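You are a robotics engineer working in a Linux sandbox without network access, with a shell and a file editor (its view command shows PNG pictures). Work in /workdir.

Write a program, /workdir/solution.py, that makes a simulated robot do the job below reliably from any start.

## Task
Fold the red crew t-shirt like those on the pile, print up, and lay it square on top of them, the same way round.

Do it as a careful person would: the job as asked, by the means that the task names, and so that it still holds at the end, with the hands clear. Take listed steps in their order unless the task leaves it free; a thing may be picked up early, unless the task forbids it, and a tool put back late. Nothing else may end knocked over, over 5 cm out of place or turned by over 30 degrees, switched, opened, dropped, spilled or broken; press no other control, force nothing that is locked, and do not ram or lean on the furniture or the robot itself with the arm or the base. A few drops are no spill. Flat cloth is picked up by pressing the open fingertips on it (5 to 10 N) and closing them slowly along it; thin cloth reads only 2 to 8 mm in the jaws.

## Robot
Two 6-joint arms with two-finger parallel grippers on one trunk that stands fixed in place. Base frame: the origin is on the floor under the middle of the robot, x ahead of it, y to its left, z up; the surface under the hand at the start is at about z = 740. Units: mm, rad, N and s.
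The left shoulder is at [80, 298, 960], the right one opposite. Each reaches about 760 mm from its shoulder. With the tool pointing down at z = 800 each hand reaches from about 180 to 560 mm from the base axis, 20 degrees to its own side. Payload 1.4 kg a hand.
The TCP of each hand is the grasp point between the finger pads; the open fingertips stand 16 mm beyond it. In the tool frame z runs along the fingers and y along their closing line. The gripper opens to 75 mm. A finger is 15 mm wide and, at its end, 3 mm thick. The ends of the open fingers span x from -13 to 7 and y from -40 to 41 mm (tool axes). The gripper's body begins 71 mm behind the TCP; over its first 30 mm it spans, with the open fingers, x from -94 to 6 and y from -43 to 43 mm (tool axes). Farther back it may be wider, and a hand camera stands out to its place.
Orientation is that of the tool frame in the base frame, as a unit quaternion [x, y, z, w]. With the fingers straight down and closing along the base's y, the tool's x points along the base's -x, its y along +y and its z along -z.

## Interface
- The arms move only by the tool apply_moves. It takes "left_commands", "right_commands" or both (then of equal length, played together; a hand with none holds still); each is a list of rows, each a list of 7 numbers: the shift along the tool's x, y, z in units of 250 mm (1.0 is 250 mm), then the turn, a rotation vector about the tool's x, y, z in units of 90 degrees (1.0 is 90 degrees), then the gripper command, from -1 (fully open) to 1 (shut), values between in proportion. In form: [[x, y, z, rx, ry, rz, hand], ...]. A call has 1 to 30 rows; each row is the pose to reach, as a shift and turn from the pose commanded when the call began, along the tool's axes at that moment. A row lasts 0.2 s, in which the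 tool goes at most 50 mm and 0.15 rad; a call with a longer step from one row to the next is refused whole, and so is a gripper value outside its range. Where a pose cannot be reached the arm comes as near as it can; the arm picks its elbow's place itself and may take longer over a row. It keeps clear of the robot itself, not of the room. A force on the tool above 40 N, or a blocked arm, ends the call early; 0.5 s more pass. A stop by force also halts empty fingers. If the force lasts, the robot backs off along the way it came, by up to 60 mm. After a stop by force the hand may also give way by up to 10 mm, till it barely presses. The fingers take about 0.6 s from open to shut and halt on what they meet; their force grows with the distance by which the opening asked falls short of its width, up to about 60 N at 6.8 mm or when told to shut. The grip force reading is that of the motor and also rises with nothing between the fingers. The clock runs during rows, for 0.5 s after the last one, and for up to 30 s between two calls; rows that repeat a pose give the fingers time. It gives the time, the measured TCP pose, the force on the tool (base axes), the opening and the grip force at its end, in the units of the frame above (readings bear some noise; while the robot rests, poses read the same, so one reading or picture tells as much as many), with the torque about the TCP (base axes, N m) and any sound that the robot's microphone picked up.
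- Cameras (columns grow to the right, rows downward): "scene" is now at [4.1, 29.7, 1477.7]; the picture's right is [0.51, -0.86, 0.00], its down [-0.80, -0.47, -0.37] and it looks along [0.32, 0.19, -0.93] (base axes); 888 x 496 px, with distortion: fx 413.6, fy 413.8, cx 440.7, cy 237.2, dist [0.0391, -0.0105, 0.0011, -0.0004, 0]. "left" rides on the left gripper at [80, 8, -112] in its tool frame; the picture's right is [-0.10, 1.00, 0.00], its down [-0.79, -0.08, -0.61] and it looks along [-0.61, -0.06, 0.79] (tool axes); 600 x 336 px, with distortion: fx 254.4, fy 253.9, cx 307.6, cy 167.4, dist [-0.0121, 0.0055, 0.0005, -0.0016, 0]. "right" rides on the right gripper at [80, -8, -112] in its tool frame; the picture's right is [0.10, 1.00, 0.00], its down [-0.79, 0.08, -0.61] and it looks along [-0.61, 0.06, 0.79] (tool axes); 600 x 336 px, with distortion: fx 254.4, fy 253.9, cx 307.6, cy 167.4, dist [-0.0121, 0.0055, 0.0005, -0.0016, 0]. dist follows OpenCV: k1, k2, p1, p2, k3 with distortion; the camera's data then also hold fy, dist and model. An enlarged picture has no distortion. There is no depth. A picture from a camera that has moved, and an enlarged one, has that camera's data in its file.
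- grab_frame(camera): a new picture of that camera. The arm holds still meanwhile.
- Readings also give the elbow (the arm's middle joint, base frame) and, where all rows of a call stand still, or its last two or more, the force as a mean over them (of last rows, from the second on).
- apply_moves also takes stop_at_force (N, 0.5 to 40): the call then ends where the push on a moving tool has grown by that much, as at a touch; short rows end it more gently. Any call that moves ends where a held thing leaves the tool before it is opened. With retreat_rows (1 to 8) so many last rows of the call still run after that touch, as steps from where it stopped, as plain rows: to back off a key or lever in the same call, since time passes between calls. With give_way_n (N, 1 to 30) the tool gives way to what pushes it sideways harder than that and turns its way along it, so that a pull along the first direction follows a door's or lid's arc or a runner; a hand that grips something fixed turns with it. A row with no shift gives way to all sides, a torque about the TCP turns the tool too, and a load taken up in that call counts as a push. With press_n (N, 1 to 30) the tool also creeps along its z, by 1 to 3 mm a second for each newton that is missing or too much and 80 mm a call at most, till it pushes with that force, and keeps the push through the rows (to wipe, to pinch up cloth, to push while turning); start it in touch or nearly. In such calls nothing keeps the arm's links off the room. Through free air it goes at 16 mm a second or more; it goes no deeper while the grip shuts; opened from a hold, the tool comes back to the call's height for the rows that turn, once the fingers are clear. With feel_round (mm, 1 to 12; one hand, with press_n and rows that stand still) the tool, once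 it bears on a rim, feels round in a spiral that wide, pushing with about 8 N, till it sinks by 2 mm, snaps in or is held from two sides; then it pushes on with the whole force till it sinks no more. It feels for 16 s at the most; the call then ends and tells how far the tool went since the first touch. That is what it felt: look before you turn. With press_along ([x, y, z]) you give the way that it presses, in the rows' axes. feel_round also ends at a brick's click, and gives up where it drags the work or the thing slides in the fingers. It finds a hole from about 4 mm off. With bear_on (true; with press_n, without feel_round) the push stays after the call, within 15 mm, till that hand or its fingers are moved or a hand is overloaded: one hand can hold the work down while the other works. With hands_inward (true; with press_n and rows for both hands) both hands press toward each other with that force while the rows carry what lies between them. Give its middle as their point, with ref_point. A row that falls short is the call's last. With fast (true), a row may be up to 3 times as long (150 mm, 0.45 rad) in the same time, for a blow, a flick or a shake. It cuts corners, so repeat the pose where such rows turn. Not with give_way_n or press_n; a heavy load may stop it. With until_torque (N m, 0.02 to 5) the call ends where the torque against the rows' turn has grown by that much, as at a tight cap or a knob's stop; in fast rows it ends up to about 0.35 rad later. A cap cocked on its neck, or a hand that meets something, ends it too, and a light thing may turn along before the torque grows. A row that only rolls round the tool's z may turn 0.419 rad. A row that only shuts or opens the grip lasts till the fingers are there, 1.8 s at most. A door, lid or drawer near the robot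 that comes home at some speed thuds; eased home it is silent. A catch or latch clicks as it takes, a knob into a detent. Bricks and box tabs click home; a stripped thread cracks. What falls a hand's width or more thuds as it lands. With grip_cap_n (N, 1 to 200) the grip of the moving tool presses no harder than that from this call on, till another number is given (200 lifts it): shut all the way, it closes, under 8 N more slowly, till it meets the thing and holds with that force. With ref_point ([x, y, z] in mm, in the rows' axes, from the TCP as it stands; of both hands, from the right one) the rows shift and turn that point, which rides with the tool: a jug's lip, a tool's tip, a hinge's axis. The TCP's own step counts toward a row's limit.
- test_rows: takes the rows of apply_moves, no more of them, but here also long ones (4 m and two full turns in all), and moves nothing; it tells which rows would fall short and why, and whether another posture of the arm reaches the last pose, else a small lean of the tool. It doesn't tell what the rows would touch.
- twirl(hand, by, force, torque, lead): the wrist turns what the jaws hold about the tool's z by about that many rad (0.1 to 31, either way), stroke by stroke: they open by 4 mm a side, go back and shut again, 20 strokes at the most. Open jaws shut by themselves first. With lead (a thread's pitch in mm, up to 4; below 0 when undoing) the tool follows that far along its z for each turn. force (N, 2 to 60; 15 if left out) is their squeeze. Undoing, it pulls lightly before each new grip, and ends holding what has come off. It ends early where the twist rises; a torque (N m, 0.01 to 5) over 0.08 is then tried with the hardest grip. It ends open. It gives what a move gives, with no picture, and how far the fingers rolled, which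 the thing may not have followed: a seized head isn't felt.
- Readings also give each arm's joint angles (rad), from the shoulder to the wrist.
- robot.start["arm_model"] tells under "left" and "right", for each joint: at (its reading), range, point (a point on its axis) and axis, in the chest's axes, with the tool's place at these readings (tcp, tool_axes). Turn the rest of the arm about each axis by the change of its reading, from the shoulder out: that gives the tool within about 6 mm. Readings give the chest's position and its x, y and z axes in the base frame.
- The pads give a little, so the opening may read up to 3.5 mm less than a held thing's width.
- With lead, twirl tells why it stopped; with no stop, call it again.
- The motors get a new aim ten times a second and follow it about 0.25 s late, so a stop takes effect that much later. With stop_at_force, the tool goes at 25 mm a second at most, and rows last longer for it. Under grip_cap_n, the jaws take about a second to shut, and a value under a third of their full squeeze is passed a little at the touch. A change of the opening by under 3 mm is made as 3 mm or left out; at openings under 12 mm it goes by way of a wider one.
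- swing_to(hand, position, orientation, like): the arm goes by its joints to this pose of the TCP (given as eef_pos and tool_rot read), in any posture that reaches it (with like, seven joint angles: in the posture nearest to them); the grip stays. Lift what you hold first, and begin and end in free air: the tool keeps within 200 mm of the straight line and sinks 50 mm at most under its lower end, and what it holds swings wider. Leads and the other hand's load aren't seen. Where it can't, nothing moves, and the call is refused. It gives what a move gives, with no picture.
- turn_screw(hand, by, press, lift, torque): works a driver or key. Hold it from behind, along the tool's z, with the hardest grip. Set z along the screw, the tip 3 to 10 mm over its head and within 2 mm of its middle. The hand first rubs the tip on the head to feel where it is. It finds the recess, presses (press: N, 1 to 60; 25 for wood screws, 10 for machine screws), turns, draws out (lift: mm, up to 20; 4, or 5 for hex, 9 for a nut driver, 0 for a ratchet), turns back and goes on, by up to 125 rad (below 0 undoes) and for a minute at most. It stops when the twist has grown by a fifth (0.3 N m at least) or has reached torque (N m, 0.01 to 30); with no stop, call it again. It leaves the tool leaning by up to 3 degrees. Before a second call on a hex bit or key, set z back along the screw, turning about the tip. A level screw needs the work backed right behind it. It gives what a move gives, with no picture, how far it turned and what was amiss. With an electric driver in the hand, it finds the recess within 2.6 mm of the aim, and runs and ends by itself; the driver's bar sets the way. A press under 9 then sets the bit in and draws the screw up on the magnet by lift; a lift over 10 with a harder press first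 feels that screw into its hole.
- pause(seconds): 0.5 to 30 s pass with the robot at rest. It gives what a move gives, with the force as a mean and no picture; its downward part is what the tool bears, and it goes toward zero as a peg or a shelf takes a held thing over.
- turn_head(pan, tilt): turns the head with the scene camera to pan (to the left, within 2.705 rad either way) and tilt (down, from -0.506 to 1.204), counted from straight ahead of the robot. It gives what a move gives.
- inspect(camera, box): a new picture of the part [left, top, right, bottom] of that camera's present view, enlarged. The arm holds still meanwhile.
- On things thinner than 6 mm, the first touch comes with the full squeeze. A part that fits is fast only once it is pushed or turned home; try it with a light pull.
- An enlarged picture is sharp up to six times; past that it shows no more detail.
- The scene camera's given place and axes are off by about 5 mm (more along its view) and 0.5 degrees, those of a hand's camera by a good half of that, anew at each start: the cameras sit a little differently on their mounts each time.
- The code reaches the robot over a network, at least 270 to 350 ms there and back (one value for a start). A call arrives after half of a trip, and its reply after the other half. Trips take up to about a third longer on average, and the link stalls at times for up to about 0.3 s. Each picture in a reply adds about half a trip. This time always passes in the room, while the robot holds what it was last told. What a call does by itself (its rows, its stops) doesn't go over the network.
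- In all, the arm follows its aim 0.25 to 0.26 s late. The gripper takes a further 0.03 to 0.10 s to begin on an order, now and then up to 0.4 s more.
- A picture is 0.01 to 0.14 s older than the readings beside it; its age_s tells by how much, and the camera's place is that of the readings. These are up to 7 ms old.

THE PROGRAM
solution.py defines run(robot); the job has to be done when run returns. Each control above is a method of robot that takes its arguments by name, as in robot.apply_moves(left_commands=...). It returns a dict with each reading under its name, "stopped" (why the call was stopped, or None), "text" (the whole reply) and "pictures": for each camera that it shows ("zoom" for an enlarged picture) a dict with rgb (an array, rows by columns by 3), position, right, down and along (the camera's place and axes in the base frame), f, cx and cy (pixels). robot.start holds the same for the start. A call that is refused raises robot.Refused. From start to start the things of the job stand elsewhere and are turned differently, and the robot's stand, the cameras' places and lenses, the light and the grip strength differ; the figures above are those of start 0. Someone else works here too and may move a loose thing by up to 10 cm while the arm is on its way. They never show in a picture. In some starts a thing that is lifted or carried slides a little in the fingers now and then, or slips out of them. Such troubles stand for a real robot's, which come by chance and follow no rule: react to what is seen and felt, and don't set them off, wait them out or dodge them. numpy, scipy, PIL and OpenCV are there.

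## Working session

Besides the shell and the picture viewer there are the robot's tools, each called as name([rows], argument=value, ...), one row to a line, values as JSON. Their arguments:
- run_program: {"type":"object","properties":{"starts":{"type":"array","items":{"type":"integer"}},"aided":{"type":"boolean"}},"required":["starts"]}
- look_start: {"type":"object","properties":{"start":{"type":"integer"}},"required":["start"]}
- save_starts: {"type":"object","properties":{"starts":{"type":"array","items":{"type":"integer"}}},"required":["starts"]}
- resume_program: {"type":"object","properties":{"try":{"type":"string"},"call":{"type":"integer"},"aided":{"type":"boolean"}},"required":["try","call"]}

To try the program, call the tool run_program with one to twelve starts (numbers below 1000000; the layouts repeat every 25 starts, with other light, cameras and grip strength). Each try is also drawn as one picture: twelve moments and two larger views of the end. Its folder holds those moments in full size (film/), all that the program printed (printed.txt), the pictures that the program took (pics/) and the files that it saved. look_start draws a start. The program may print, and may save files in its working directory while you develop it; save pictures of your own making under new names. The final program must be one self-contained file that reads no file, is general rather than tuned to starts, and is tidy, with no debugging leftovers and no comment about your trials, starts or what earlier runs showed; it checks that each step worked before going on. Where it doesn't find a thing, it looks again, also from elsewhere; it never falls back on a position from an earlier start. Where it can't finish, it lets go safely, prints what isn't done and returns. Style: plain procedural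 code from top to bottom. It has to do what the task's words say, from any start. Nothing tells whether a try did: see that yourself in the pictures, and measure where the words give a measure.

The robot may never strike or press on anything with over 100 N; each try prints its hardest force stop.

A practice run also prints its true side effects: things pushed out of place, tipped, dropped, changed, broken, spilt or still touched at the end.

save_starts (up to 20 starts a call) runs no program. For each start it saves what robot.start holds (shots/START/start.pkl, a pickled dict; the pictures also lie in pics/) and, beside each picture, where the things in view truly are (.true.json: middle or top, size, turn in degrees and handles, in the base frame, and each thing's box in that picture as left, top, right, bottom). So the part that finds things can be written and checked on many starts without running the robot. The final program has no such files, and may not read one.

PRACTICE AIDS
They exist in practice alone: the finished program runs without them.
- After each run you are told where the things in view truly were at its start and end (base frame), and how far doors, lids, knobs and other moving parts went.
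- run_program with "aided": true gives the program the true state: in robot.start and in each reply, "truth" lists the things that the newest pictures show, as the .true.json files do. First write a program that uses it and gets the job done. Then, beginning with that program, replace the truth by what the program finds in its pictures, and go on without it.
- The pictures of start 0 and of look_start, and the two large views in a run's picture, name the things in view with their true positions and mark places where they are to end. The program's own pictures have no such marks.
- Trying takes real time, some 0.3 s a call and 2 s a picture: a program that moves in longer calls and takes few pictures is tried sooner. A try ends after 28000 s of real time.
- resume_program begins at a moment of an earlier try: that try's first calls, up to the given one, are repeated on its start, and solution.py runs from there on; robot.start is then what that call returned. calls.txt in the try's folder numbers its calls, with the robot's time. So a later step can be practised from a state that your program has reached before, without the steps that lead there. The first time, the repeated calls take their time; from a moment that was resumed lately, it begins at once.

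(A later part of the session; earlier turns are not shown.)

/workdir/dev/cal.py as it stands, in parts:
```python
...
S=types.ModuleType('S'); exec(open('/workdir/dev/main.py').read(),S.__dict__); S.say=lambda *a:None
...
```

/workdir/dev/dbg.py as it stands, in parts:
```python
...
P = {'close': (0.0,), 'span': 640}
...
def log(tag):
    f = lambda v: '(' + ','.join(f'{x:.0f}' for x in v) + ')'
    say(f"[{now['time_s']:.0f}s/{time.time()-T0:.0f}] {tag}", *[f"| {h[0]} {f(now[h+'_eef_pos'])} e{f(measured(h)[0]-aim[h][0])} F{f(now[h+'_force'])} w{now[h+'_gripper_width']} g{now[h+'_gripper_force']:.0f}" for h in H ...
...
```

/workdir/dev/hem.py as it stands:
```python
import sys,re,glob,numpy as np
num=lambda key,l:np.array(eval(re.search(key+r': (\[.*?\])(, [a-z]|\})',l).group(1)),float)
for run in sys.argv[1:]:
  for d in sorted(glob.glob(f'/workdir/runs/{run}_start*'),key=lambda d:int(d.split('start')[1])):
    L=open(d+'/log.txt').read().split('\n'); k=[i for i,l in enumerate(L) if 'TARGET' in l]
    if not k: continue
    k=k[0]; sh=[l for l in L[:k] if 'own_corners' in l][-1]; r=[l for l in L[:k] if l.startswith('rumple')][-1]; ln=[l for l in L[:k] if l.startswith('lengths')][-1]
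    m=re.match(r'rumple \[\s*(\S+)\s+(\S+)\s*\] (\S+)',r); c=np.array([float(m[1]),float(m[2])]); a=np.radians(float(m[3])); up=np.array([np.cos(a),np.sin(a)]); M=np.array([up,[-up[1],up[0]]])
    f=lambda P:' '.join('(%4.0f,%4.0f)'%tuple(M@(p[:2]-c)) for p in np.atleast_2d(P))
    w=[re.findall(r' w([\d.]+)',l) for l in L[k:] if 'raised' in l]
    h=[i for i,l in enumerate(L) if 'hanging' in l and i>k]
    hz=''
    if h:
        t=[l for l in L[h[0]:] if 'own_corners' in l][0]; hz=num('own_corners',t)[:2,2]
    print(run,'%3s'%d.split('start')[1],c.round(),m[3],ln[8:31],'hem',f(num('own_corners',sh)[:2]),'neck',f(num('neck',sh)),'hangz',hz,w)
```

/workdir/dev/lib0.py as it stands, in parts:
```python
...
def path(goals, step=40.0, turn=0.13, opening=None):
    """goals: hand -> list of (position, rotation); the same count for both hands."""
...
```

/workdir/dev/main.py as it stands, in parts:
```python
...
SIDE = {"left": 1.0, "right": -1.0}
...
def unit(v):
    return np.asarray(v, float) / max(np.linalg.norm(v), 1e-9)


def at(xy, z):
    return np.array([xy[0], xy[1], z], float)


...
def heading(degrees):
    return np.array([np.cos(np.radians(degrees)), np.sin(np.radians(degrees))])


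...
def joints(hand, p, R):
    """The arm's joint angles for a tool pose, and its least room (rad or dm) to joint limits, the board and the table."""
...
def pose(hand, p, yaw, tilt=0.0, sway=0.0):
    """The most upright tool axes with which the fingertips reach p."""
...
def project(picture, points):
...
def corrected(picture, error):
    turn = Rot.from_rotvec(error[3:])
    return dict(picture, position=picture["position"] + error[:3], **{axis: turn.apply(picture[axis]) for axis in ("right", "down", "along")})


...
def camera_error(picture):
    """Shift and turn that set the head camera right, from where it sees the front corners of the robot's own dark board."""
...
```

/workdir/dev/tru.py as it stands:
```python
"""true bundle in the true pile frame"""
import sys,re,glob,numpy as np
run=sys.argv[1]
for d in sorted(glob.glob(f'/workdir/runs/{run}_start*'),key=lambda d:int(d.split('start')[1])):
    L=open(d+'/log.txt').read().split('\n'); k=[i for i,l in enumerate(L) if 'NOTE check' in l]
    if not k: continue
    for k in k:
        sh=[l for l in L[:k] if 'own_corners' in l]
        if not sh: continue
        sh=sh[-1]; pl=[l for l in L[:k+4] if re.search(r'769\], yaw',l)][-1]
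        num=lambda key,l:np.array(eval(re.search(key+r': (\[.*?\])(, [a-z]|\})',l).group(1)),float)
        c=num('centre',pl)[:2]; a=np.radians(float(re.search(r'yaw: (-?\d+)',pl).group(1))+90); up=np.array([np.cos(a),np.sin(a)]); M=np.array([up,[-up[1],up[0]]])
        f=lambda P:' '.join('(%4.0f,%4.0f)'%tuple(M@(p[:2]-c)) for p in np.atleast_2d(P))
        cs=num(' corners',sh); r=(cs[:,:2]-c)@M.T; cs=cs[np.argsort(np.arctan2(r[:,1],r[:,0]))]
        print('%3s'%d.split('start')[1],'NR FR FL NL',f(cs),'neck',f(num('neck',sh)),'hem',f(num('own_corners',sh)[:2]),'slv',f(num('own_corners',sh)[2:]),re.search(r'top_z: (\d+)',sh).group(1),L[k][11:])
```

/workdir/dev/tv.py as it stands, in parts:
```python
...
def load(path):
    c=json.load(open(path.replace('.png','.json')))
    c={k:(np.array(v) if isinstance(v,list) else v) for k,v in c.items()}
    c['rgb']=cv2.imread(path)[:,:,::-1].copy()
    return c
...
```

```bash
cd /workdir; cat > /tmp/show.py <<'E'
import pickle,numpy as np,sys
sys.path.insert(0,'dev')
from scipy.spatial.transform import Rotation as Rot
np.set_printoptions(precision=1,suppress=True,linewidth=200,formatter={'float':lambda v:'%5.1f'%v})
res=pickle.load(open('/tmp/cal_res.pkl','rb'))
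for h in ('left','right'):
  A=[]
  for s in res:
    o=[]
    for c in res[s]:
        if c['hand']!=h or c['tag']!='hover': continue
        R=Rot.from_quat(c['rot']).as_matrix(); q1=c['q'][0]
        out=np.array([np.cos(q1),np.sin(q1),0]); ac=np.array([-out[1],out[0],0]); z=R[:,2]; x=np.cross(ac,z); x/=np.linalg.norm(x); F=np.array([x,ac,z]).T
        o.append((c['time'],np.r_[np.linalg.solve(F,np.degrees(c['e'][3:])),np.array([out,ac,[0,0,1]])@c['dt']]))
    a=o[0][1]; b=[v for t,v in o if t>o[0][0]+40][0]; A.append(np.r_[a,b])
    print('%2d'%s,h,a,b)
  A=np.array(A); print('mean   ',A.mean(0)); print('sd     ',A.std(0)); print('sd diff',(A[:,:6]-A[:,6:]).std(0))
E
python3 /tmp/show.py
```

```text
 0 left [  1.0  -2.7   1.4   4.7   0.8   0.2] [  2.5   0.5   0.3   6.1   3.9  -0.7]
 1 left [  0.9   1.0  -1.8  -2.4  -2.3  -2.9] [ -1.5  -0.5  -1.5  13.1  13.0  -2.2]
 2 left [ -1.8  -1.3  -2.4   2.1   7.5   0.9] [  4.3  -3.0  -1.7  11.1  -2.3 -11.2]
 5 left [  0.2  -1.1  -3.7  -2.0  -1.8  -2.1] [  0.4   0.8  -4.0   8.7   8.8  -0.2]
 7 left [  0.1   0.2   1.8   3.8  -0.7  -0.3] [ -0.8  -0.6   2.5   8.9  11.3   4.0]
 9 left [  0.6   0.4   2.8   4.7  -1.1  -0.6] [  0.2  -1.6   3.1  13.7  -2.5  -4.3]
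11 left [ -0.6  -0.1   1.4   2.5   1.9   0.7] [  1.8  -0.3   1.1  14.1   0.9  -5.4]
12 left [ -0.5   2.0  -0.3  -0.9   2.2  -2.4] [ -1.1   0.4  -2.2  19.1   1.8  -6.9]
14 left [  1.2  -1.1   2.0   4.0   2.7   0.6] [  2.8   0.8   1.9   0.7  -2.7   3.2]
16 left [  0.6  -3.2  -1.6   8.3   2.7   0.4] [  3.5  -0.3  -1.1  -9.0   1.3   5.7]
17 left [  1.2  -3.4   0.2   6.9   3.6   3.3] [  3.5  -1.5   1.1  -1.9  -1.9   1.0]
18 left [  1.1   1.8   0.9  -3.2  -2.6  -2.0] [ -2.1   1.7   0.8  20.8   9.4  -4.7]
mean    [  0.3  -0.6   0.0   2.4   1.1  -0.4   1.1  -0.3   0.0   8.8   3.4  -1.8]
sd      [  0.9   1.7   1.9   3.6   2.8   1.7   2.1   1.2   2.0   8.3   5.5   4.7]
sd diff [  2.4   1.8   0.8  11.4   7.9   4.7]
 0 right [ -0.8   1.9   5.2  -7.1  -9.9  -2.5] [ -0.1   1.6   5.4  -0.8  -8.5 -11.2]
 1 right [  0.7  -2.7  -2.7   7.1  -2.6  -1.4] [  2.0  -1.2  -2.3   3.8   4.8  -0.1]
 2 right [  0.5   0.1   3.5  -0.9  -7.9   1.1] [  2.3  -0.2   2.6   6.7  -1.6  -6.2]
 5 right [  2.6   1.0  -0.0   0.2 -11.2  -7.1] [  4.2   3.5  -0.2   2.8  -7.2  -7.1]
 7 right [  0.9  -1.5   2.7   7.0  -5.4   1.3] [  3.3  -1.0   2.5  12.7  -3.1  -3.2]
 9 right [  0.3  -0.6   0.3   7.5  -4.3  -0.5] [  1.3  -0.2  -0.2   4.4  -3.5   0.6]
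11 right [ -0.5  -0.5  -2.4   5.5  -2.7  -1.8] [  2.3   1.0  -2.0   3.8  -0.7  -0.2]
12 right [ -0.4  -2.2   0.9   2.1  -0.4   2.9] [ -1.7   0.6   2.6   7.4   0.9   0.5]
14 right [  0.2   5.0   0.9  -8.7 -15.2  -6.2] [  1.4   9.0   2.0 -18.9 -16.3 -16.5]
16 right [  1.7   2.3   3.9  -0.6 -13.4  -2.5] [  4.5   3.7   4.3  -1.1  -6.9  -4.5]
17 right [  1.9   0.2  -4.9   6.4  -1.8  -5.3] [  2.5   2.2  -2.9   6.1  -0.5  -5.5]
18 right [  0.1  -3.2   2.9   4.4  -2.4   2.2] [  1.2  -1.6   3.3  10.6   0.9  -4.7]
mean    [  0.6  -0.0   0.9   1.9  -6.4  -1.6   1.9   1.5   1.3   3.1  -3.5  -4.8]
sd      [  1.0   2.2   2.9   5.3   4.7   3.1   1.6   2.8   2.6   7.7   5.3   4.9]
sd diff [  1.1   1.2   0.8   5.1   2.5   4.0]
```

```bash
cd /workdir; sed -i "s/q1=c\['q'\]\[0\]/q1=c['q'][0]*(-1 if h=='left' else 1)/; s/for h in ('left','right')/for h in ('left',)/" /tmp/show.py; python3 /tmp/show.py; python3 dev/tru.py 017; python3 dev/hem.py 017
```

```text
 0 left [  2.4  -1.6   1.4   4.3  -2.2   0.2] [  1.1  -2.3   0.2  -2.4   6.8  -0.7]
 1 left [  0.8   1.1  -1.8  -2.6  -1.9  -2.9] [ -0.8   1.4  -1.5 -10.3  15.3  -2.2]
 2 left [ -0.4  -2.2  -2.5   6.7   3.9   0.9] [ -1.9  -4.9  -1.8   4.8  10.3 -11.2]
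 5 left [  0.3  -1.1  -3.7  -2.2  -1.6  -2.1] [  0.9  -0.2  -4.0  -6.8  10.3  -0.2]
 7 left [  0.1   0.2   1.8   3.7  -1.2  -0.3] [ -0.7   0.7   2.5  -9.3  11.0   4.0]
 9 left [  0.4   0.6   2.8   3.7  -3.0  -0.6] [ -1.5  -0.5   3.0   5.1  13.0  -4.3]
11 left [ -0.5  -0.3   1.4   3.1   0.5   0.7] [  0.0  -1.9   1.1   1.6  14.1  -5.4]
12 left [ -0.9   1.8  -0.3  -0.4   2.4  -2.4] [  0.2   1.2  -2.1   1.6  19.1  -6.9]
14 left [  1.6  -0.2   2.0   4.8  -0.1   0.6] [  1.2  -2.6   1.9   2.8   0.2   3.2]
16 left [  1.2  -3.0  -1.6   8.7   1.0   0.4] [  0.4  -3.5  -1.1  -3.2  -8.5   5.7]
17 left [  1.6  -3.2   0.1   7.2   2.9   3.3] [ -0.9  -3.7   0.9   1.6  -2.2   1.0]
18 left [  0.8   1.9   0.9  -3.6  -2.1  -2.0] [  1.2   2.4   0.9  -4.7  22.4  -4.7]
mean    [  0.6  -0.5   0.0   2.8  -0.1  -0.4  -0.1  -1.2  -0.0  -1.6   9.3  -1.8]
sd      [  0.9   1.7   1.9   3.9   2.2   1.7   1.0   2.2   2.0   5.1   8.6   4.7]
sd diff [  1.1   1.1   0.7   4.6   9.5   4.7]
  0 NR FR FL NL (-193,-117) ( 134,-127) ( 138, 141) (-194, 124) neck ( 147,  22) hem (  83,  24) (  77, -53) slv (  30,  63) (  21, -74) 816 [-10.  14.] 6 [ 173. -201.  148. -139.]
  1 NR FR FL NL (-175,-109) ( 137,-129) ( 150, 146) (-172, 135) neck ( 162,   4) hem ( 147,  54) ( 109, -23) slv (  31,  76) (  38, -50) 813 [-2.  7.] -1 [ 189. -195.  154. -146.]
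  2 NR FR FL NL (-187,-130) ( 139,-135) ( 140, 134) (-193, 110) neck ( 154,  11) hem (  95,  10) (  80, -41) slv (  38,  43) (  15, -87) 818 [-14.   0.] 5 [ 181. -200.  138. -150.]
  5 NR FR FL NL (-198,-109) ( 136,-111) ( 137, 134) (-200, 123) neck ( 147,  26) hem ( 102,  21) (  94, -31) slv (  38,  74) (   6, -84) 814 [-15.  13.] 7 [ 175. -202.  143. -147.]
  9 NR FR FL NL (-194,-116) ( 138,-125) ( 140, 143) (-199, 124) neck ( 155,   9) hem ( 107,  41) (  87, -29) slv (  22,  66) (  28, -72) 813 [-9.  9.] 1 [ 179. -199.  147. -143.]
 11 NR FR FL NL (-183,-116) ( 134,-126) ( 142, 150) (-179, 121) neck ( 162,   5) hem ( 122,  43) ( 107, -27) slv (  11,  63) (  45, -61) 816 [-2.  4.] -1 [ 184. -200.  154. -146.]
 12 NR FR FL NL (-173,-101) ( 158,-119) ( 150, 148) (-172, 128) neck ( 165,   3) hem ( 134,  45) ( 130, -30) slv (  36,  76) (  51, -61) 814 [9. 6.] 2 [ 193. -197.  153. -142.]
 14 NR FR FL NL (-147,-121) ( 128,-119) ( 145, 124) (-183,  92) neck ( 137,  47) hem (  23,-117) ( 134, -67) slv (  29,  45) ( -22, -85) 832 [-11.  19.] 15 [ 171. -200.  137. -142.]
 17 NR FR FL NL (-169,-151) ( 124,-139) ( 140, 147) (-178, 118) neck ( 158,   3) hem ( 129,  58) (  85, -34) slv (  -5,  47) (  43, -64) 823 [1. 2.] 2 [ 177. -195.  150. -159.]
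 18 NR FR FL NL (-210, -98) ( 174, -65) ( 151, 131) (-185, 109) neck ( 163,  14) hem (  56,  -6) (  55, -17) slv (  30,  68) (  44, -55) 829 [6. 4.] -5 [ 192. -200.  143. -146.]
017   0 [440. 217.] -11 [176.0, 180.0, 184.0] u hem (  86, 241) (  82,-206) neck ( 173,  -3) hangz [ 921. 1205.] [['5.7', '5.7']]
017   1 [438. 218.] -9 [176.0, 171.0, 168.0] u hem ( 135, 225) (  81,-208) neck ( 173,  -5) hangz [ 958. 1176.] [['2.9', '4.6']]
017   2 [435. 226.] -9 [169.0, 173.0, 174.0] u hem (  80, 216) ( 129,-245) neck ( 173,   2) hangz [ 922. 1192.] [['6.6', '5.0']]
017   5 [445. 222.] -8 [178.0, 179.0, 174.0] u hem (  92, 226) (  67,-221) neck ( 173,  -5) hangz [ 915. 1162.] [['3.2', '5.5']]
017   7 [436. 221.] -8 [184.0, 178.0, 171.0] u hem ( 122, 209) (  91,-188) neck ( 171,  -6) hangz [830. 772.] [['4.8', '3.6'], ['3.4', '1.7']]
017   9 [439. 217.] -9 [180.0, 180.0, 179.0] u hem ( 112, 226) (  68,-250) neck ( 172,  -2) hangz [ 941. 1173.] [['5.3', '5.0']]
017  11 [432. 222.] -8 [171.0, 172.0, 169.0] u hem ( 101, 223) (  91,-189) neck ( 174,  -5) hangz [ 943. 1173.] [['4.9', '4.7']]
017  12 [438. 208.] -13 [167.0, 166.0, 174.0] u hem ( 127, 231) ( 104,-212) neck ( 170,  -5) hangz [ 945. 1186.] [['6.0', '5.7']]
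017  14 [427. 212.] -11 [143.0, 155.0, 168.0] u hem ( 114, 270) ( 176,-199) neck ( 173,  -1) hangz [ 812. 1187.] [['3.1', '3.3']]
017  16 [434. 226.] -8 [166.0, 167.0, 167.0] u hem (  99, 203) ( 124,-241) neck ( 173,  -2) hangz [795. 946.] [['3.2', '3.2']]
017  17 [433. 222.] -9 [172.0, 175.0, 170.0] u hem ( 108, 222) (  74,-223) neck ( 175,  -6) hangz [ 956. 1177.] [['3.4', '5.1']]
017  18 [459. 217.] -10 [193.0, 191.0, 189.0] u hem ( 105, 201) (  55,-191) neck ( 172,   0) hangz [ 957. 1182.] [['3.0', '4.2']]
```

```bash
cd /workdir; python3 dev/fin.py 017
```

```text
7 not laid
```

View /tmp/a.png

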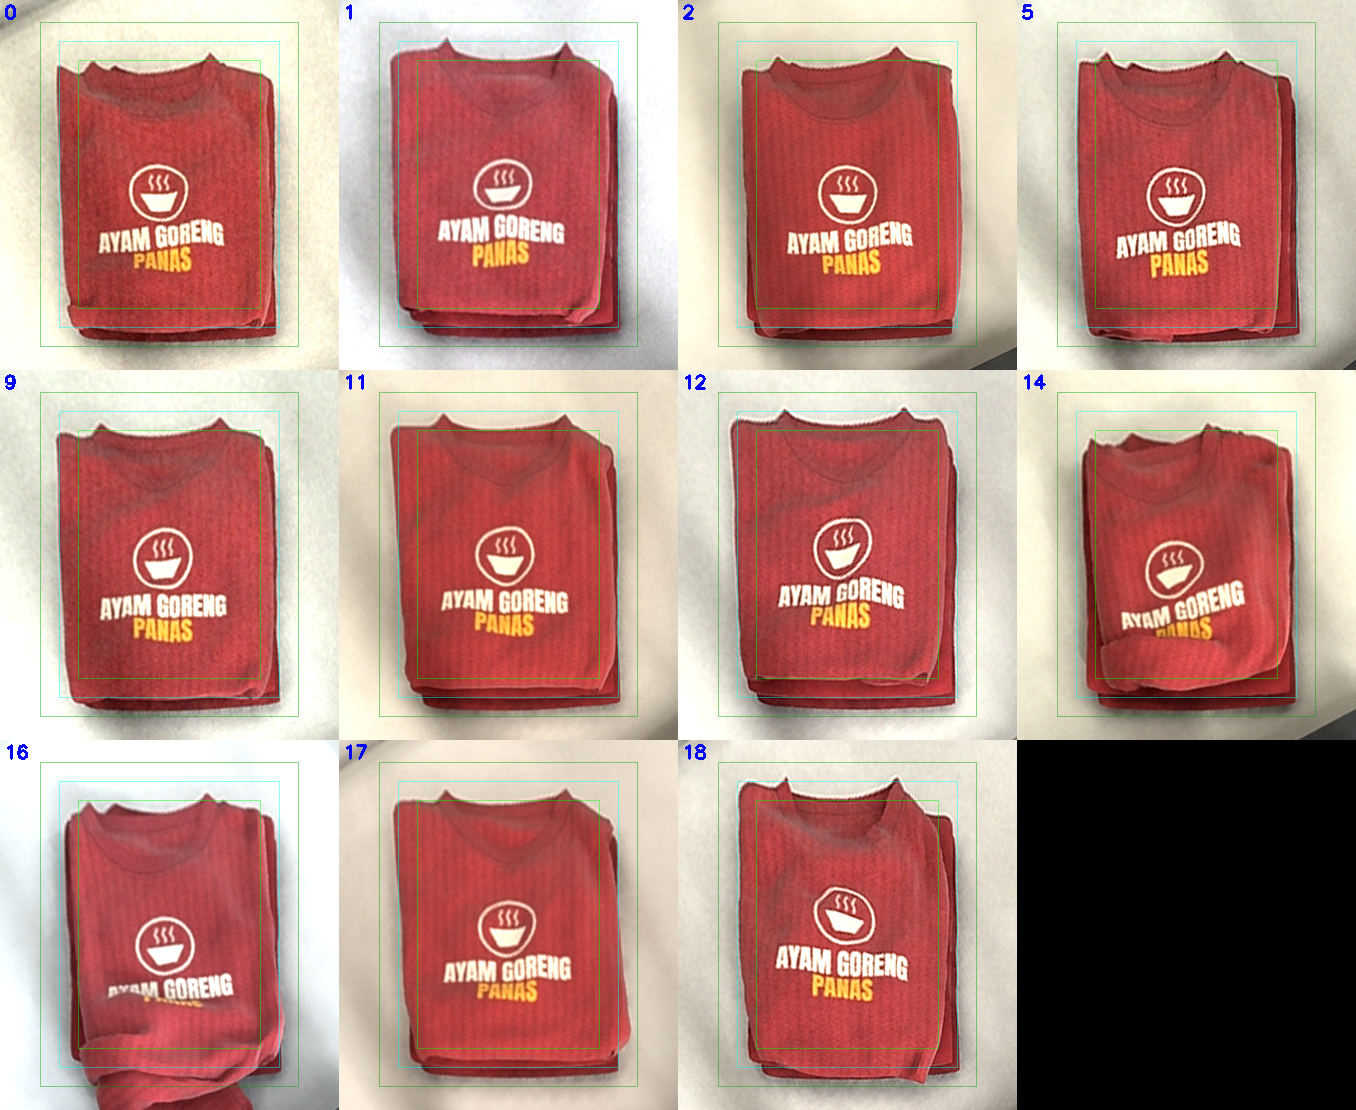

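```bash
cd /workdir; cat > /tmp/v.py <<'E'
import pickle,numpy as np,cv2,sys
sys.path.insert(0,'dev')
from cal import S
from scipy.spatial.transform import Rotation as Rot
ims=[]
for s in (1,14):
    C=pickle.load(open(f'runs/017_start{s}/cal.pkl','rb'))
    for h in ('left','right'):
        cs=[c for c in C if c['hand']==h and c['tag']=='hover']
        for c in (cs[0],cs[1],cs[-1]):
            im=c['pic']['rgb'][:,:,::-1].copy(); R=Rot.from_quat(c['rot']).as_matrix(); w=c['w']/2
            pts=np.array([[x,s_*(w+b),z] for s_ in(-1,1) for x,b,z in ((-18,10,22),(12,10,22),(12,35,-60),(-60,45,-80))])
            uv=S.project(c['pic'],np.array(c['pos'])+pts@R.T); cv2.polylines(im,[cv2.convexHull(uv.astype(np.int32))],True,(0,255,0),1)
            ims.append(cv2.resize(im,(450,252)))
cv2.imwrite('/tmp/a.png',np.vstack([np.hstack(ims[i:i+3]) for i in range(0,12,3)]))
E
python3 /tmp/v.py
```

```text
(no output)
```

View /tmp/a.png

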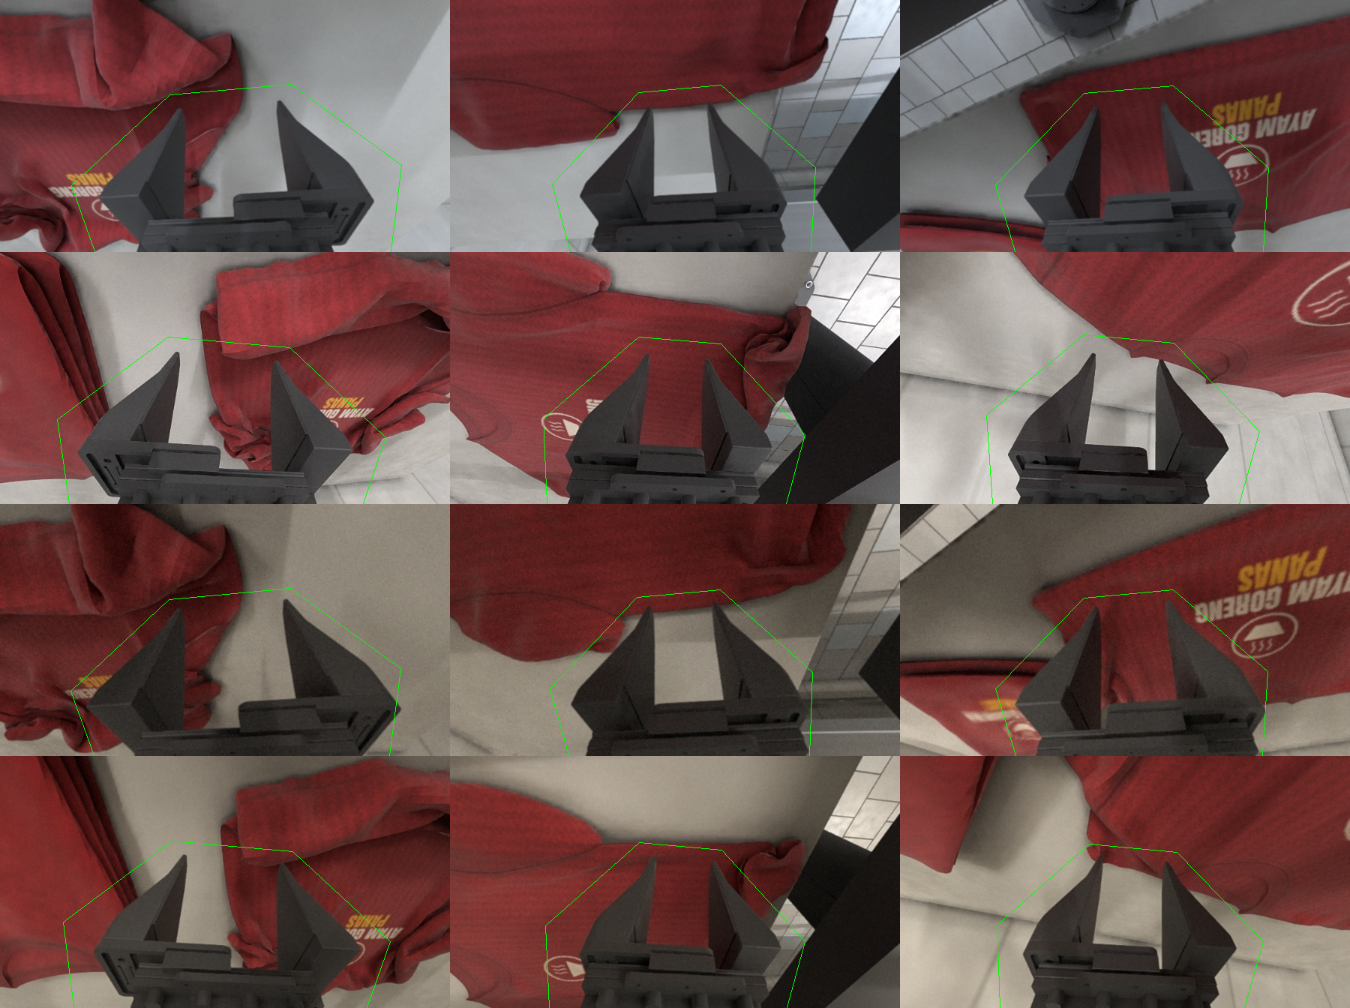

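```bash
cd /workdir; ls runs/017_start1 runs/017_start1/pics | head -80 | tr '\n' ' '; sed -n 1,3p runs/017_start1/calls.txt | cut -c1-300; grep -n "scene" runs/017_start1/calls.txt | cut -c1-200; grep down runs/017_start1/log.txt; ls runs/017_start1/pics/*scene.png
```

```text
runs/017_start1: cal.pkl calls.txt film film.png log.txt pics printed.txt solution.py  runs/017_start1/pics: 000_left.json 000_left.png 000_right.json 000_right.png 000_scene.json 000_scene.png 003_scene.json 003_scene.png 004_zoom.json 004_zoom.png 008_left.json 008_left.png 009_right.json 009_right.png 010_zoom.json 010_zoom.png 012_left.json 012_left.png 013_right.json 013_right.png 016_left.json 016_left.png 017_right.json 017_right.png 021_scene.json 021_scene.png 028_zoom.json 028_zoom.png 030_left.json 030_left.png 032_right.json 032_right.png 034_left.json 034_left.png 035_right.json 035_right.png 039_left.json 039_left.png 040_right.json 040_right.png 041_zoom.json 041_zoom.png 044_left.json 044_left.png 045_right.json 045_right.png 047_left.json 047_left.png 048_right.json 048_right.png 052_scene.json 052_scene.png 059_zoom.json 059_zoom.png 060_zoom.json 060_zoom.png 063_zoom.json 063_zoom.png 070_zoom.json 070_zoom.png 071_zoom.json 071_zoom.png 075_left.json 075_left.png 076_right.json 076_right.png 077_zoom.json 077_zoom.png 079_left.json 1 3.3 s apply_moves
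2 4.7 s turn_head
3 5.1 s grab_frame
[31s/524] down | l (250,272,771) e(1,-2,1) F(-0,1,1) w2.9 g58 | r (253,-144,774) e(5,8,4) F(-3,-0,2) w7.2 g42
[71s/1112] down | l (306,457,774) e(5,-1,4) F(1,-0,1) w2.6 g56 | r (238,28,778) e(6,5,8) F(1,1,1) w2.4 g58
[132s/2132] down | l (341,-277,824) e(14,-4,16) F(-3,8,1) w2.9 g54 | r (554,-436,811) e(2,16,1) F(2,2,0) w4.1 g50
runs/017_start1/pics/000_scene.png
runs/017_start1/pics/003_scene.png
runs/017_start1/pics/021_scene.png
runs/017_start1/pics/052_scene.png
runs/017_start1/pics/090_scene.png
runs/017_start1/pics/094_scene.png
```

```bash
cd /workdir; cat > /tmp/v.py <<'E'
import pickle,numpy as np,cv2,sys,glob,re
sys.path.insert(0,'dev')
from cal import S
from tv import load
res=pickle.load(open('/tmp/cal_res.pkl','rb'))
ims=[]
for s in (0,1,2,5,9,11,12,14,17,18):
    d=f'runs/017_start{s}'; fs=sorted(glob.glob(d+'/pics/*_scene.png')); c=S.corrected(load(fs[5]),S.camera_error(load(fs[1])))
    l=[l for l in open(d+'/log.txt') if '] down' in l][2]; P=[np.array(eval(m),float) for m in re.findall(r'[lr] (\(.*?\))',l)]
    for h,p in zip(S.HANDS,P):
        uv=S.project(c,p); k=340/(170*c['f']/((p-c['position'])@c['along'])); M=np.array([[k,0,170-k*uv[0]],[0,k,130-k*uv[1]]])
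        im=cv2.warpAffine(c['rgb'][:,:,::-1].copy(),M,(340,280),flags=cv2.INTER_CUBIC); im=np.clip(255*(im/255.)**0.7,0,255).astype(np.uint8)
        cv2.circle(im,(170,130),3,(0,255,0),-1); cv2.putText(im,f'{s} {h}',(4,18),0,.6,(255,0,0),2); ims.append(im)
cv2.imwrite('/tmp/a.png',np.vstack([np.hstack(ims[i:i+4]) for i in range(0,20,4)]))
E
python3 /tmp/v.py
```

```text
(no output)
```

View /tmp/a.png

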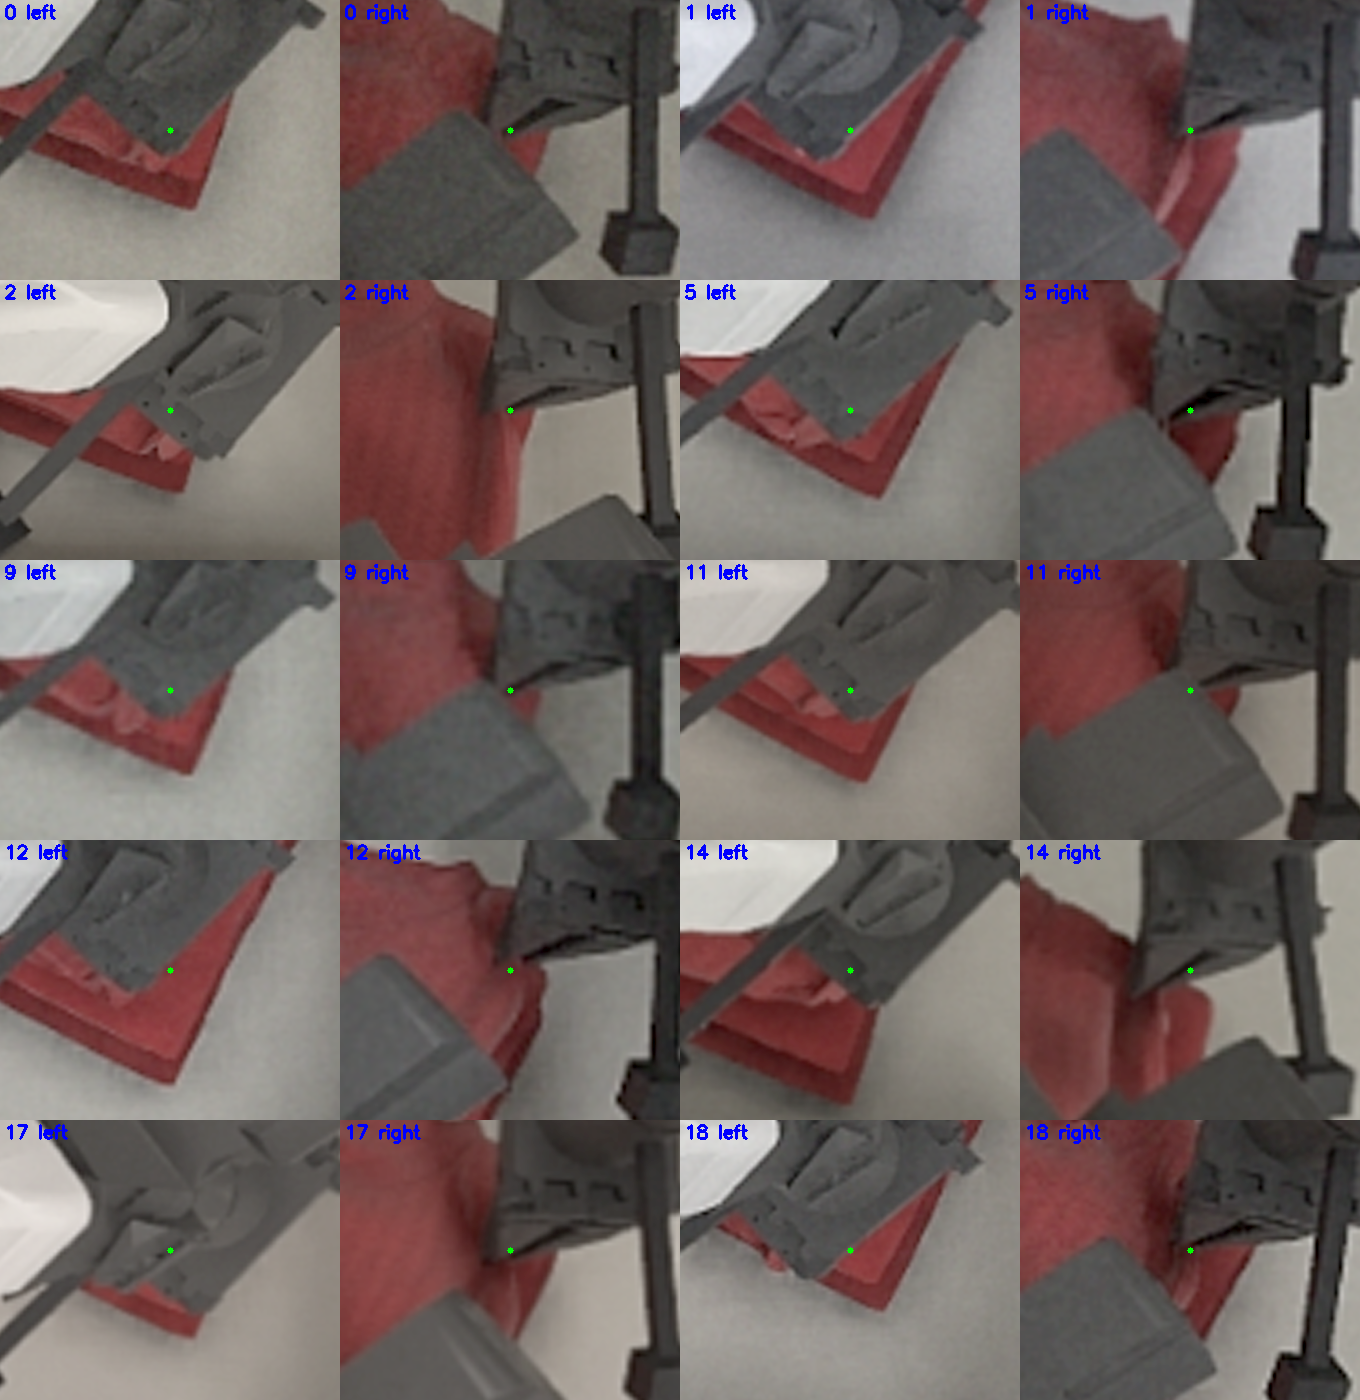

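```bash
cd /workdir; cat > dev/jo.py <<'E'
import pickle,numpy as np,sys,re
sys.path.insert(0,'/workdir/dev')
from cal import S,Rot,optimize
np.set_printoptions(linewidth=200,formatter={'float':lambda v:'%5.1f'%v})
res=pickle.load(open('/tmp/cal_res.pkl','rb'))
def jac(h,p,R):
    q=S.joints(h,p,R)[0]; out=S.at(S.heading(np.degrees(q[0])),0); ac=np.array([-out[1],out[0],0]); base=np.array([60,300*S.SIDE[h],960.])
    sh=base+20*out; el=sh+264*(np.sin(q[1])*out+[0,0,np.cos(q[1])]); w=p-166.2*R[:,2]-44*R[:,0]; x5=S.unit(np.cross(ac,R[:,2])); w4=w-74*np.cross(x5,ac)
    ax=np.array([[0,0,1],ac,ac,ac,x5,R[:,2]]); pv=np.array([base,sh,el,w4,w,w])
    return np.cross(ax,p+R@S.TIP-pv).T,ax.T
D={}
for s in res:
    for h in S.HANDS:
        o=[c for c in res[s] if c['hand']==h and c['tag'] in('view190','view134','hover')]
        o=o[:3]+[c for c in o if c['time']>o[2]['time']+40][:1]
        D[s,h]=[(jac(h,np.array(c['pos']),Rot.from_quat(c['rot']).as_matrix()),c['dt'],c['e'][3:]) for c in o]
def fit(g,sb=3.0,show=False):
    out=[];sol={}
    for h in S.HANDS:
        J0=g[3]*jac(h,np.array([g[0],g[1]*S.SIDE[h],g[2]]),S.DOWN)[0]
        mean=np.mean([[np.r_[dt,e] for _,dt,e in D[s,h]] for s in res],0); rs=[]
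        for s in res:
            A=np.vstack([np.vstack([np.c_[Jp-J0,np.eye(3)]/3.5,np.c_[Jr,np.zeros((3,3))]/0.014]) for (Jp,Jr),_,_ in D[s,h]]+[np.diag([1/0.025]*6+[1/sb]*3)])
            b=np.concatenate([(np.r_[dt,e]-m)/([3.5]*3+[0.014]*3) for (_,dt,e),m in zip(D[s,h],mean)]+[np.zeros(9)])
            x=np.linalg.lstsq(A,b,rcond=None)[0]; out.append(A@x-b); sol[s,h]=x,J0
            if show: print(s,h,np.degrees(x[:6]),x[6:],'%.1f'%np.sum(out[-1]**2))
    return sol if show else np.concatenate(out)
if __name__=='__main__':
    print('no shift',np.sum(fit([300,280,1000,0])**2))
    for g in ([300,280,1000,1],[350,280,800,1],[400,150,850,1]): print(g,np.sum(fit(g)**2))
    f=optimize.least_squares(fit,[350,280,900,1.],x_scale=[50,50,50,.2]); print(f.x,f.x[3],2*f.cost, np.sqrt(np.diag(np.linalg.inv(f.jac.T@f.jac))))
    sol=fit(f.x,show=True)
    obs={0:1.5,1:-12,2:25,5:-2,9:0,11:6,12:-17,14:14,17:15,18:-19}
    for s in obs:
        o=[]
        for h,p,yaw,t in (('left',[335,-275,815.],-55,0),('right',[550,-436,811.],-12,25)):
            p=np.array(p); R=S.pose(h,p-[0,0,14],yaw,t); x,J0=sol[s,h]; o.append((jac(h,p,R)[0]-J0)@x[:6]+x[6:])
        print(s,-obs[s],*o)
E
python3 dev/jo.py
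```

```text
no shift 425.3618556396657
[300, 280, 1000, 1] 379.29913304836913
[350, 280, 800, 1] 394.2503174118549
[400, 150, 850, 1] 425.21149191768745Traceback (most recent call last):
  File "/workdir/dev/jo.py", line 31, in <module>
    f=optimize.least_squares(fit,[350,280,900,1.],x_scale=[50,50,50,.2]); print(f.x,f.x[3],2*f.cost, np.sqrt(np.diag(np.linalg.inv(f.jac.T@f.jac))))
    return func(*args, **kwargs)
    result = trf(vector_fun.fun, vector_fun.jac, x0, f0, J0, lb, ub, ftol, xtol,
                 gtol, max_nfev, x_scale, loss_function, tr_solver,
                 tr_options.copy(), verbose, callback=callback_wrapped)
    return trf_no_bounds(
        fun, jac, x0, f0, J0, ftol, xtol, gtol, max_nfev, x_scale,
        loss_function, tr_solver, tr_options, verbose, callback=callback)
    f_new = fun(x_new)
    self._update_fun()
    ~~~~~~~~~~~~~~~~^^
    self.f = self.fun_wrapped(xp_copy(self.x))
             ~~~~~~~~~~~~~~~~^^^^^^^^^^^^^^^^^
    return np.atleast_1d(self.fun(x))
                         ~~~~~~~~^^^
    return self.f(x, *self.args, **self.kwargs)
           ~~~~~~^^^^^^^^^^^^^^^^^^^^^^^^^^^^^^
  File "/workdir/dev/jo.py", line 20, in fit
    J0=g[3]*jac(h,np.array([g[0],g[1]*S.SIDE[h],g[2]]),S.DOWN)[0]
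            ~~~^^^^^^^^^^^^^^^^^^^^^^^^^^^^^^^^^^^^^^^^^^^^^^^
  File "/workdir/dev/jo.py", line 7, in jac
    q=S.joints(h,p,R)[0]; out=S.at(S.heading(np.degrees(q[0])),0); ac=np.array([-out[1],out[0],0]); base=np.array([60,300*S.SIDE[h],960.])
                                                        ~^^^
TypeError: 'NoneType' object is not subscriptable
```

```bash
cd /workdir; cat > /tmp/j2.py <<'E'
import sys; sys.path.insert(0,'/workdir/dev')
from jo import *
for x in (280,350,420,500):
  for z in (760,850,950):
    try: print(x,z,[int(np.sum(fit([x,y,z,1])**2)) for y in (150,220,300,380)])
    except Exception as e: pass
for sb in (3,6,12,24): print('free',sb,np.sum(fit([300,280,1000,0],sb)**2),np.sum(fit([300,280,1000,1],sb)**2))
sol=fit([300,300,950,1],show=True)
obs={0:1.5,1:-12,2:25,5:-2,9:0,11:6,12:-17,14:14,17:15,18:-19}
for s in obs:
        o=[]
        for h,p,yaw,t in (('left',[335,-275,815.],-55,0),('right',[550,-436,811.],-12,25)):
            p=np.array(p); R=S.pose(h,p-[0,0,14],yaw,t); x,J0=sol[s,h]; o.append((jac(h,p,R)[0]-J0)@x[:6]+x[6:])
        print(s,-obs[s],*o)
E
python3 /tmp/j2.py
```

```text
280 760 [440, 412, 394, 395]
280 850 [434, 407, 388, 389]
280 950 [422, 397, 380, 380]
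350 760 [435, 409, 393, 393]
350 850 [429, 404, 388, 387]
350 950 [417, 395, 380, 379]
420 760 [428, 407, 393, 392]
420 850 [423, 402, 388, 386]
420 950 [412, 394, 381, 379]
500 760 [418, 403, 393, 391]
500 850 [412, 399, 389, 385]
free 3 425.3618556396657 379.29913304836913
free 6 385.65727014878485 359.96320633286234
free 12 361.5031758188389 352.60228862365796
free 24 352.95246677151226 350.4924388556168
0 left [  0.0  -0.4  -0.3  -0.2   1.9   0.8] [  1.3   1.6   0.5] 14.4
1 left [  0.6   0.4   1.3   0.4  -0.1  -1.2] [ -2.0   1.2  -1.0] 9.0
2 left [  0.4  -0.6  -0.4  -1.3  -0.8  -1.2] [  2.3   0.4  -2.7] 19.8
5 left [  1.2  -0.1   1.1  -0.3   0.6  -2.7] [ -3.1  -1.9   1.5] 19.0
7 left [ -1.3  -0.4   0.5   0.9  -0.4   0.2] [ -2.0   1.1   0.9] 12.6
9 left [ -0.6  -0.5  -0.3   1.2  -0.8   2.3] [  0.3  -2.1  -0.8] 14.2
11 left [  0.3  -0.3   0.1  -0.2  -0.1   1.2] [  1.0   1.2  -0.5] 8.3
12 left [  1.3   0.8   0.4   1.3  -0.3  -0.3] [ -0.1  -1.5  -1.6] 16.4
14 left [ -1.2   0.5  -1.2  -0.1   0.5   0.9] [  2.1  -3.2   1.2] 23.1
16 left [ -1.2   0.0  -1.3  -1.1   0.1  -2.2] [ -2.1  -1.7   1.6] 20.0
17 left [ -0.5  -0.2  -1.1  -1.6  -0.6   0.4] [  0.6   1.4   2.0] 20.4
18 left [  0.5   0.2   1.3   1.5   0.4   1.4] [  1.2   0.7  -1.4] 13.1
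0 right [ -1.0   1.0   0.3  -0.0  -1.6   3.4] [ -0.1   1.2  -0.3] 16.3
1 right [  0.8  -0.6  -0.8  -1.0   0.1  -2.4] [ -0.4  -1.4  -0.0] 8.5
2 right [ -0.2  -0.1   0.2  -0.3  -0.0   1.9] [  0.6   0.5   0.6] 11.2
5 right [  0.3  -0.2   0.6   1.3   1.8  -0.5] [ -2.2  -1.5  -1.4] 10.7
7 right [ -0.7  -0.1  -0.4  -1.2   0.8   1.1] [  1.3   0.6   0.2] 9.6
9 right [ -0.2  -0.4  -0.4  -0.3  -0.3  -1.1] [  1.4   0.8   0.2] 4.0
11 right [  0.3  -0.4  -0.3   0.0  -0.5  -2.8] [  0.5   1.5   0.0] 9.0
12 right [ -0.1  -0.5  -0.2  -1.2  -1.8   0.4] [  0.7   2.2   2.3] 18.7
14 right [  0.1   1.3   0.7   3.4  -0.2  -0.6] [ -4.1  -4.6   1.4] 46.5
16 right [ -0.3   0.2   0.6   1.1   1.2   2.4] [ -1.0  -0.9   0.1] 17.5
17 right [  0.8   0.1   0.0   0.2   0.2  -4.1] [  0.7   2.3  -1.2] 23.7
18 right [ -0.6  -0.0  -0.7  -2.3  -0.2   1.5] [  0.3   0.2  -0.0] 14.2Traceback (most recent call last):
  File "/tmp/j2.py", line 13, in <module>
    p=np.array(p); R=S.pose(h,p-[0,0,14],yaw,t); x,J0=sol[s,h]; o.append((jac(h,p,R)[0]-J0)@x[:6]+x[6:])
                                                                          ~~~^^^^^^^
  File "/workdir/dev/jo.py", line 7, in jac
    q=S.joints(h,p,R)[0]; out=S.at(S.heading(np.degrees(q[0])),0); ac=np.array([-out[1],out[0],0]); base=np.array([60,300*S.SIDE[h],960.])
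                                                        ~^^^
TypeError: 'NoneType' object is not subscriptable
```

```bash
cd /workdir; cat > /tmp/j2.py <<'E'
import sys; sys.path.insert(0,'/workdir/dev')
from jo import *
import io,contextlib
obs={0:(28,3,-12,3),1:(30,-25,-12,5),2:(48,50,-28,5),5:(33,-5,-25,15),9:(30,0,-12,0),11:(32,12,-5,-5),12:(27,-35,-5,-5),14:(38,28,-55,25),17:(60,30,-20,10),18:(28,-38,-12,-2)}
for g,sb in (([300,300,950,1],3),([300,300,950,1],10),([300,300,950,1.5],3),([300,300,950,0],3)):
  with contextlib.redirect_stdout(io.StringIO()): sol=fit(g,sb,show=True)
  A=[]
  for s in obs:
        l=[l for l in open(f'runs/017_start{s}/log.txt') if '] down' in l][2]; P=[np.array(eval(m),float) for m in re.findall(r'[lr] (\(.*?\))',l)]
        o=[]
        for h,p,yaw,t in (('left',P[0],-55,0),('right',P[1],-12,25)):
            R=S.pose(h,p,yaw,t); p=p-R@S.TIP; x,J0=sol[s,h]; o.append((jac(h,p,R)[0]-J0)@x[:6]+x[6:])
        b=obs[s]; A.append([-b[0]/2,-b[1]/2,-b[3]/2,-b[2]/2,*o[0][:2],*o[1][:2]])
  A=np.array(A); A-=A.mean(0); print(g,sb,np.sum(fit(g,sb)**2),'sd obs',A[:,:4].std(0),'sd resid',(A[:,:4]-A[:,4:]).std(0))
  if sb==10: print(A)
E
python3 /tmp/j2.py
```

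```text
[300, 300, 950, 1] 3 380.0386582161857 sd obs [  5.1  13.8   4.5   7.1] sd resid [  8.1   7.3   2.8   7.3]
[300, 300, 950, 1] 10 353.9044076317222 sd obs [  5.1  13.8   4.5   7.1] sd resid [  8.3   7.2   2.6   8.7]
[[  3.7  -0.5   1.0  -3.3  -7.6   1.6  -2.6  -1.8]
 [  2.7  13.5   0.0  -3.3   5.6   9.1   2.7  -1.5]
 [ -6.3 -24.0   0.0   4.7   0.9  -9.9   1.7  -0.1]
 [  1.2   3.5  -5.0   3.2   6.1   2.1  -4.6   1.5]
 [  2.7   1.0   2.5  -3.3  -1.6  -3.0   4.5  -0.0]
 [  1.7  -5.0   5.0  -6.8   2.1  -0.4   2.8   3.0]
 [  4.2  18.5   5.0  -6.8  16.0   6.0   3.6   0.4]
 [ -1.3 -13.0  -9.9  18.2 -17.4  -7.4 -10.5  -4.0]
 [-12.3 -14.0  -2.5   0.7 -14.7 -10.2   2.4   8.4]
 [  3.7  20.0   3.5  -3.3  10.5  12.0   0.1  -6.0]]
[300, 300, 950, 1.5] 3 419.2161723565785 sd obs [  5.1  13.8   4.5   7.1] sd resid [  6.0   8.0   4.9   7.5]
[300, 300, 950, 0] 3 425.3618556396657 sd obs [  5.1  13.8   4.5   7.1] sd resid [  5.8   7.9   3.5  10.0]
```

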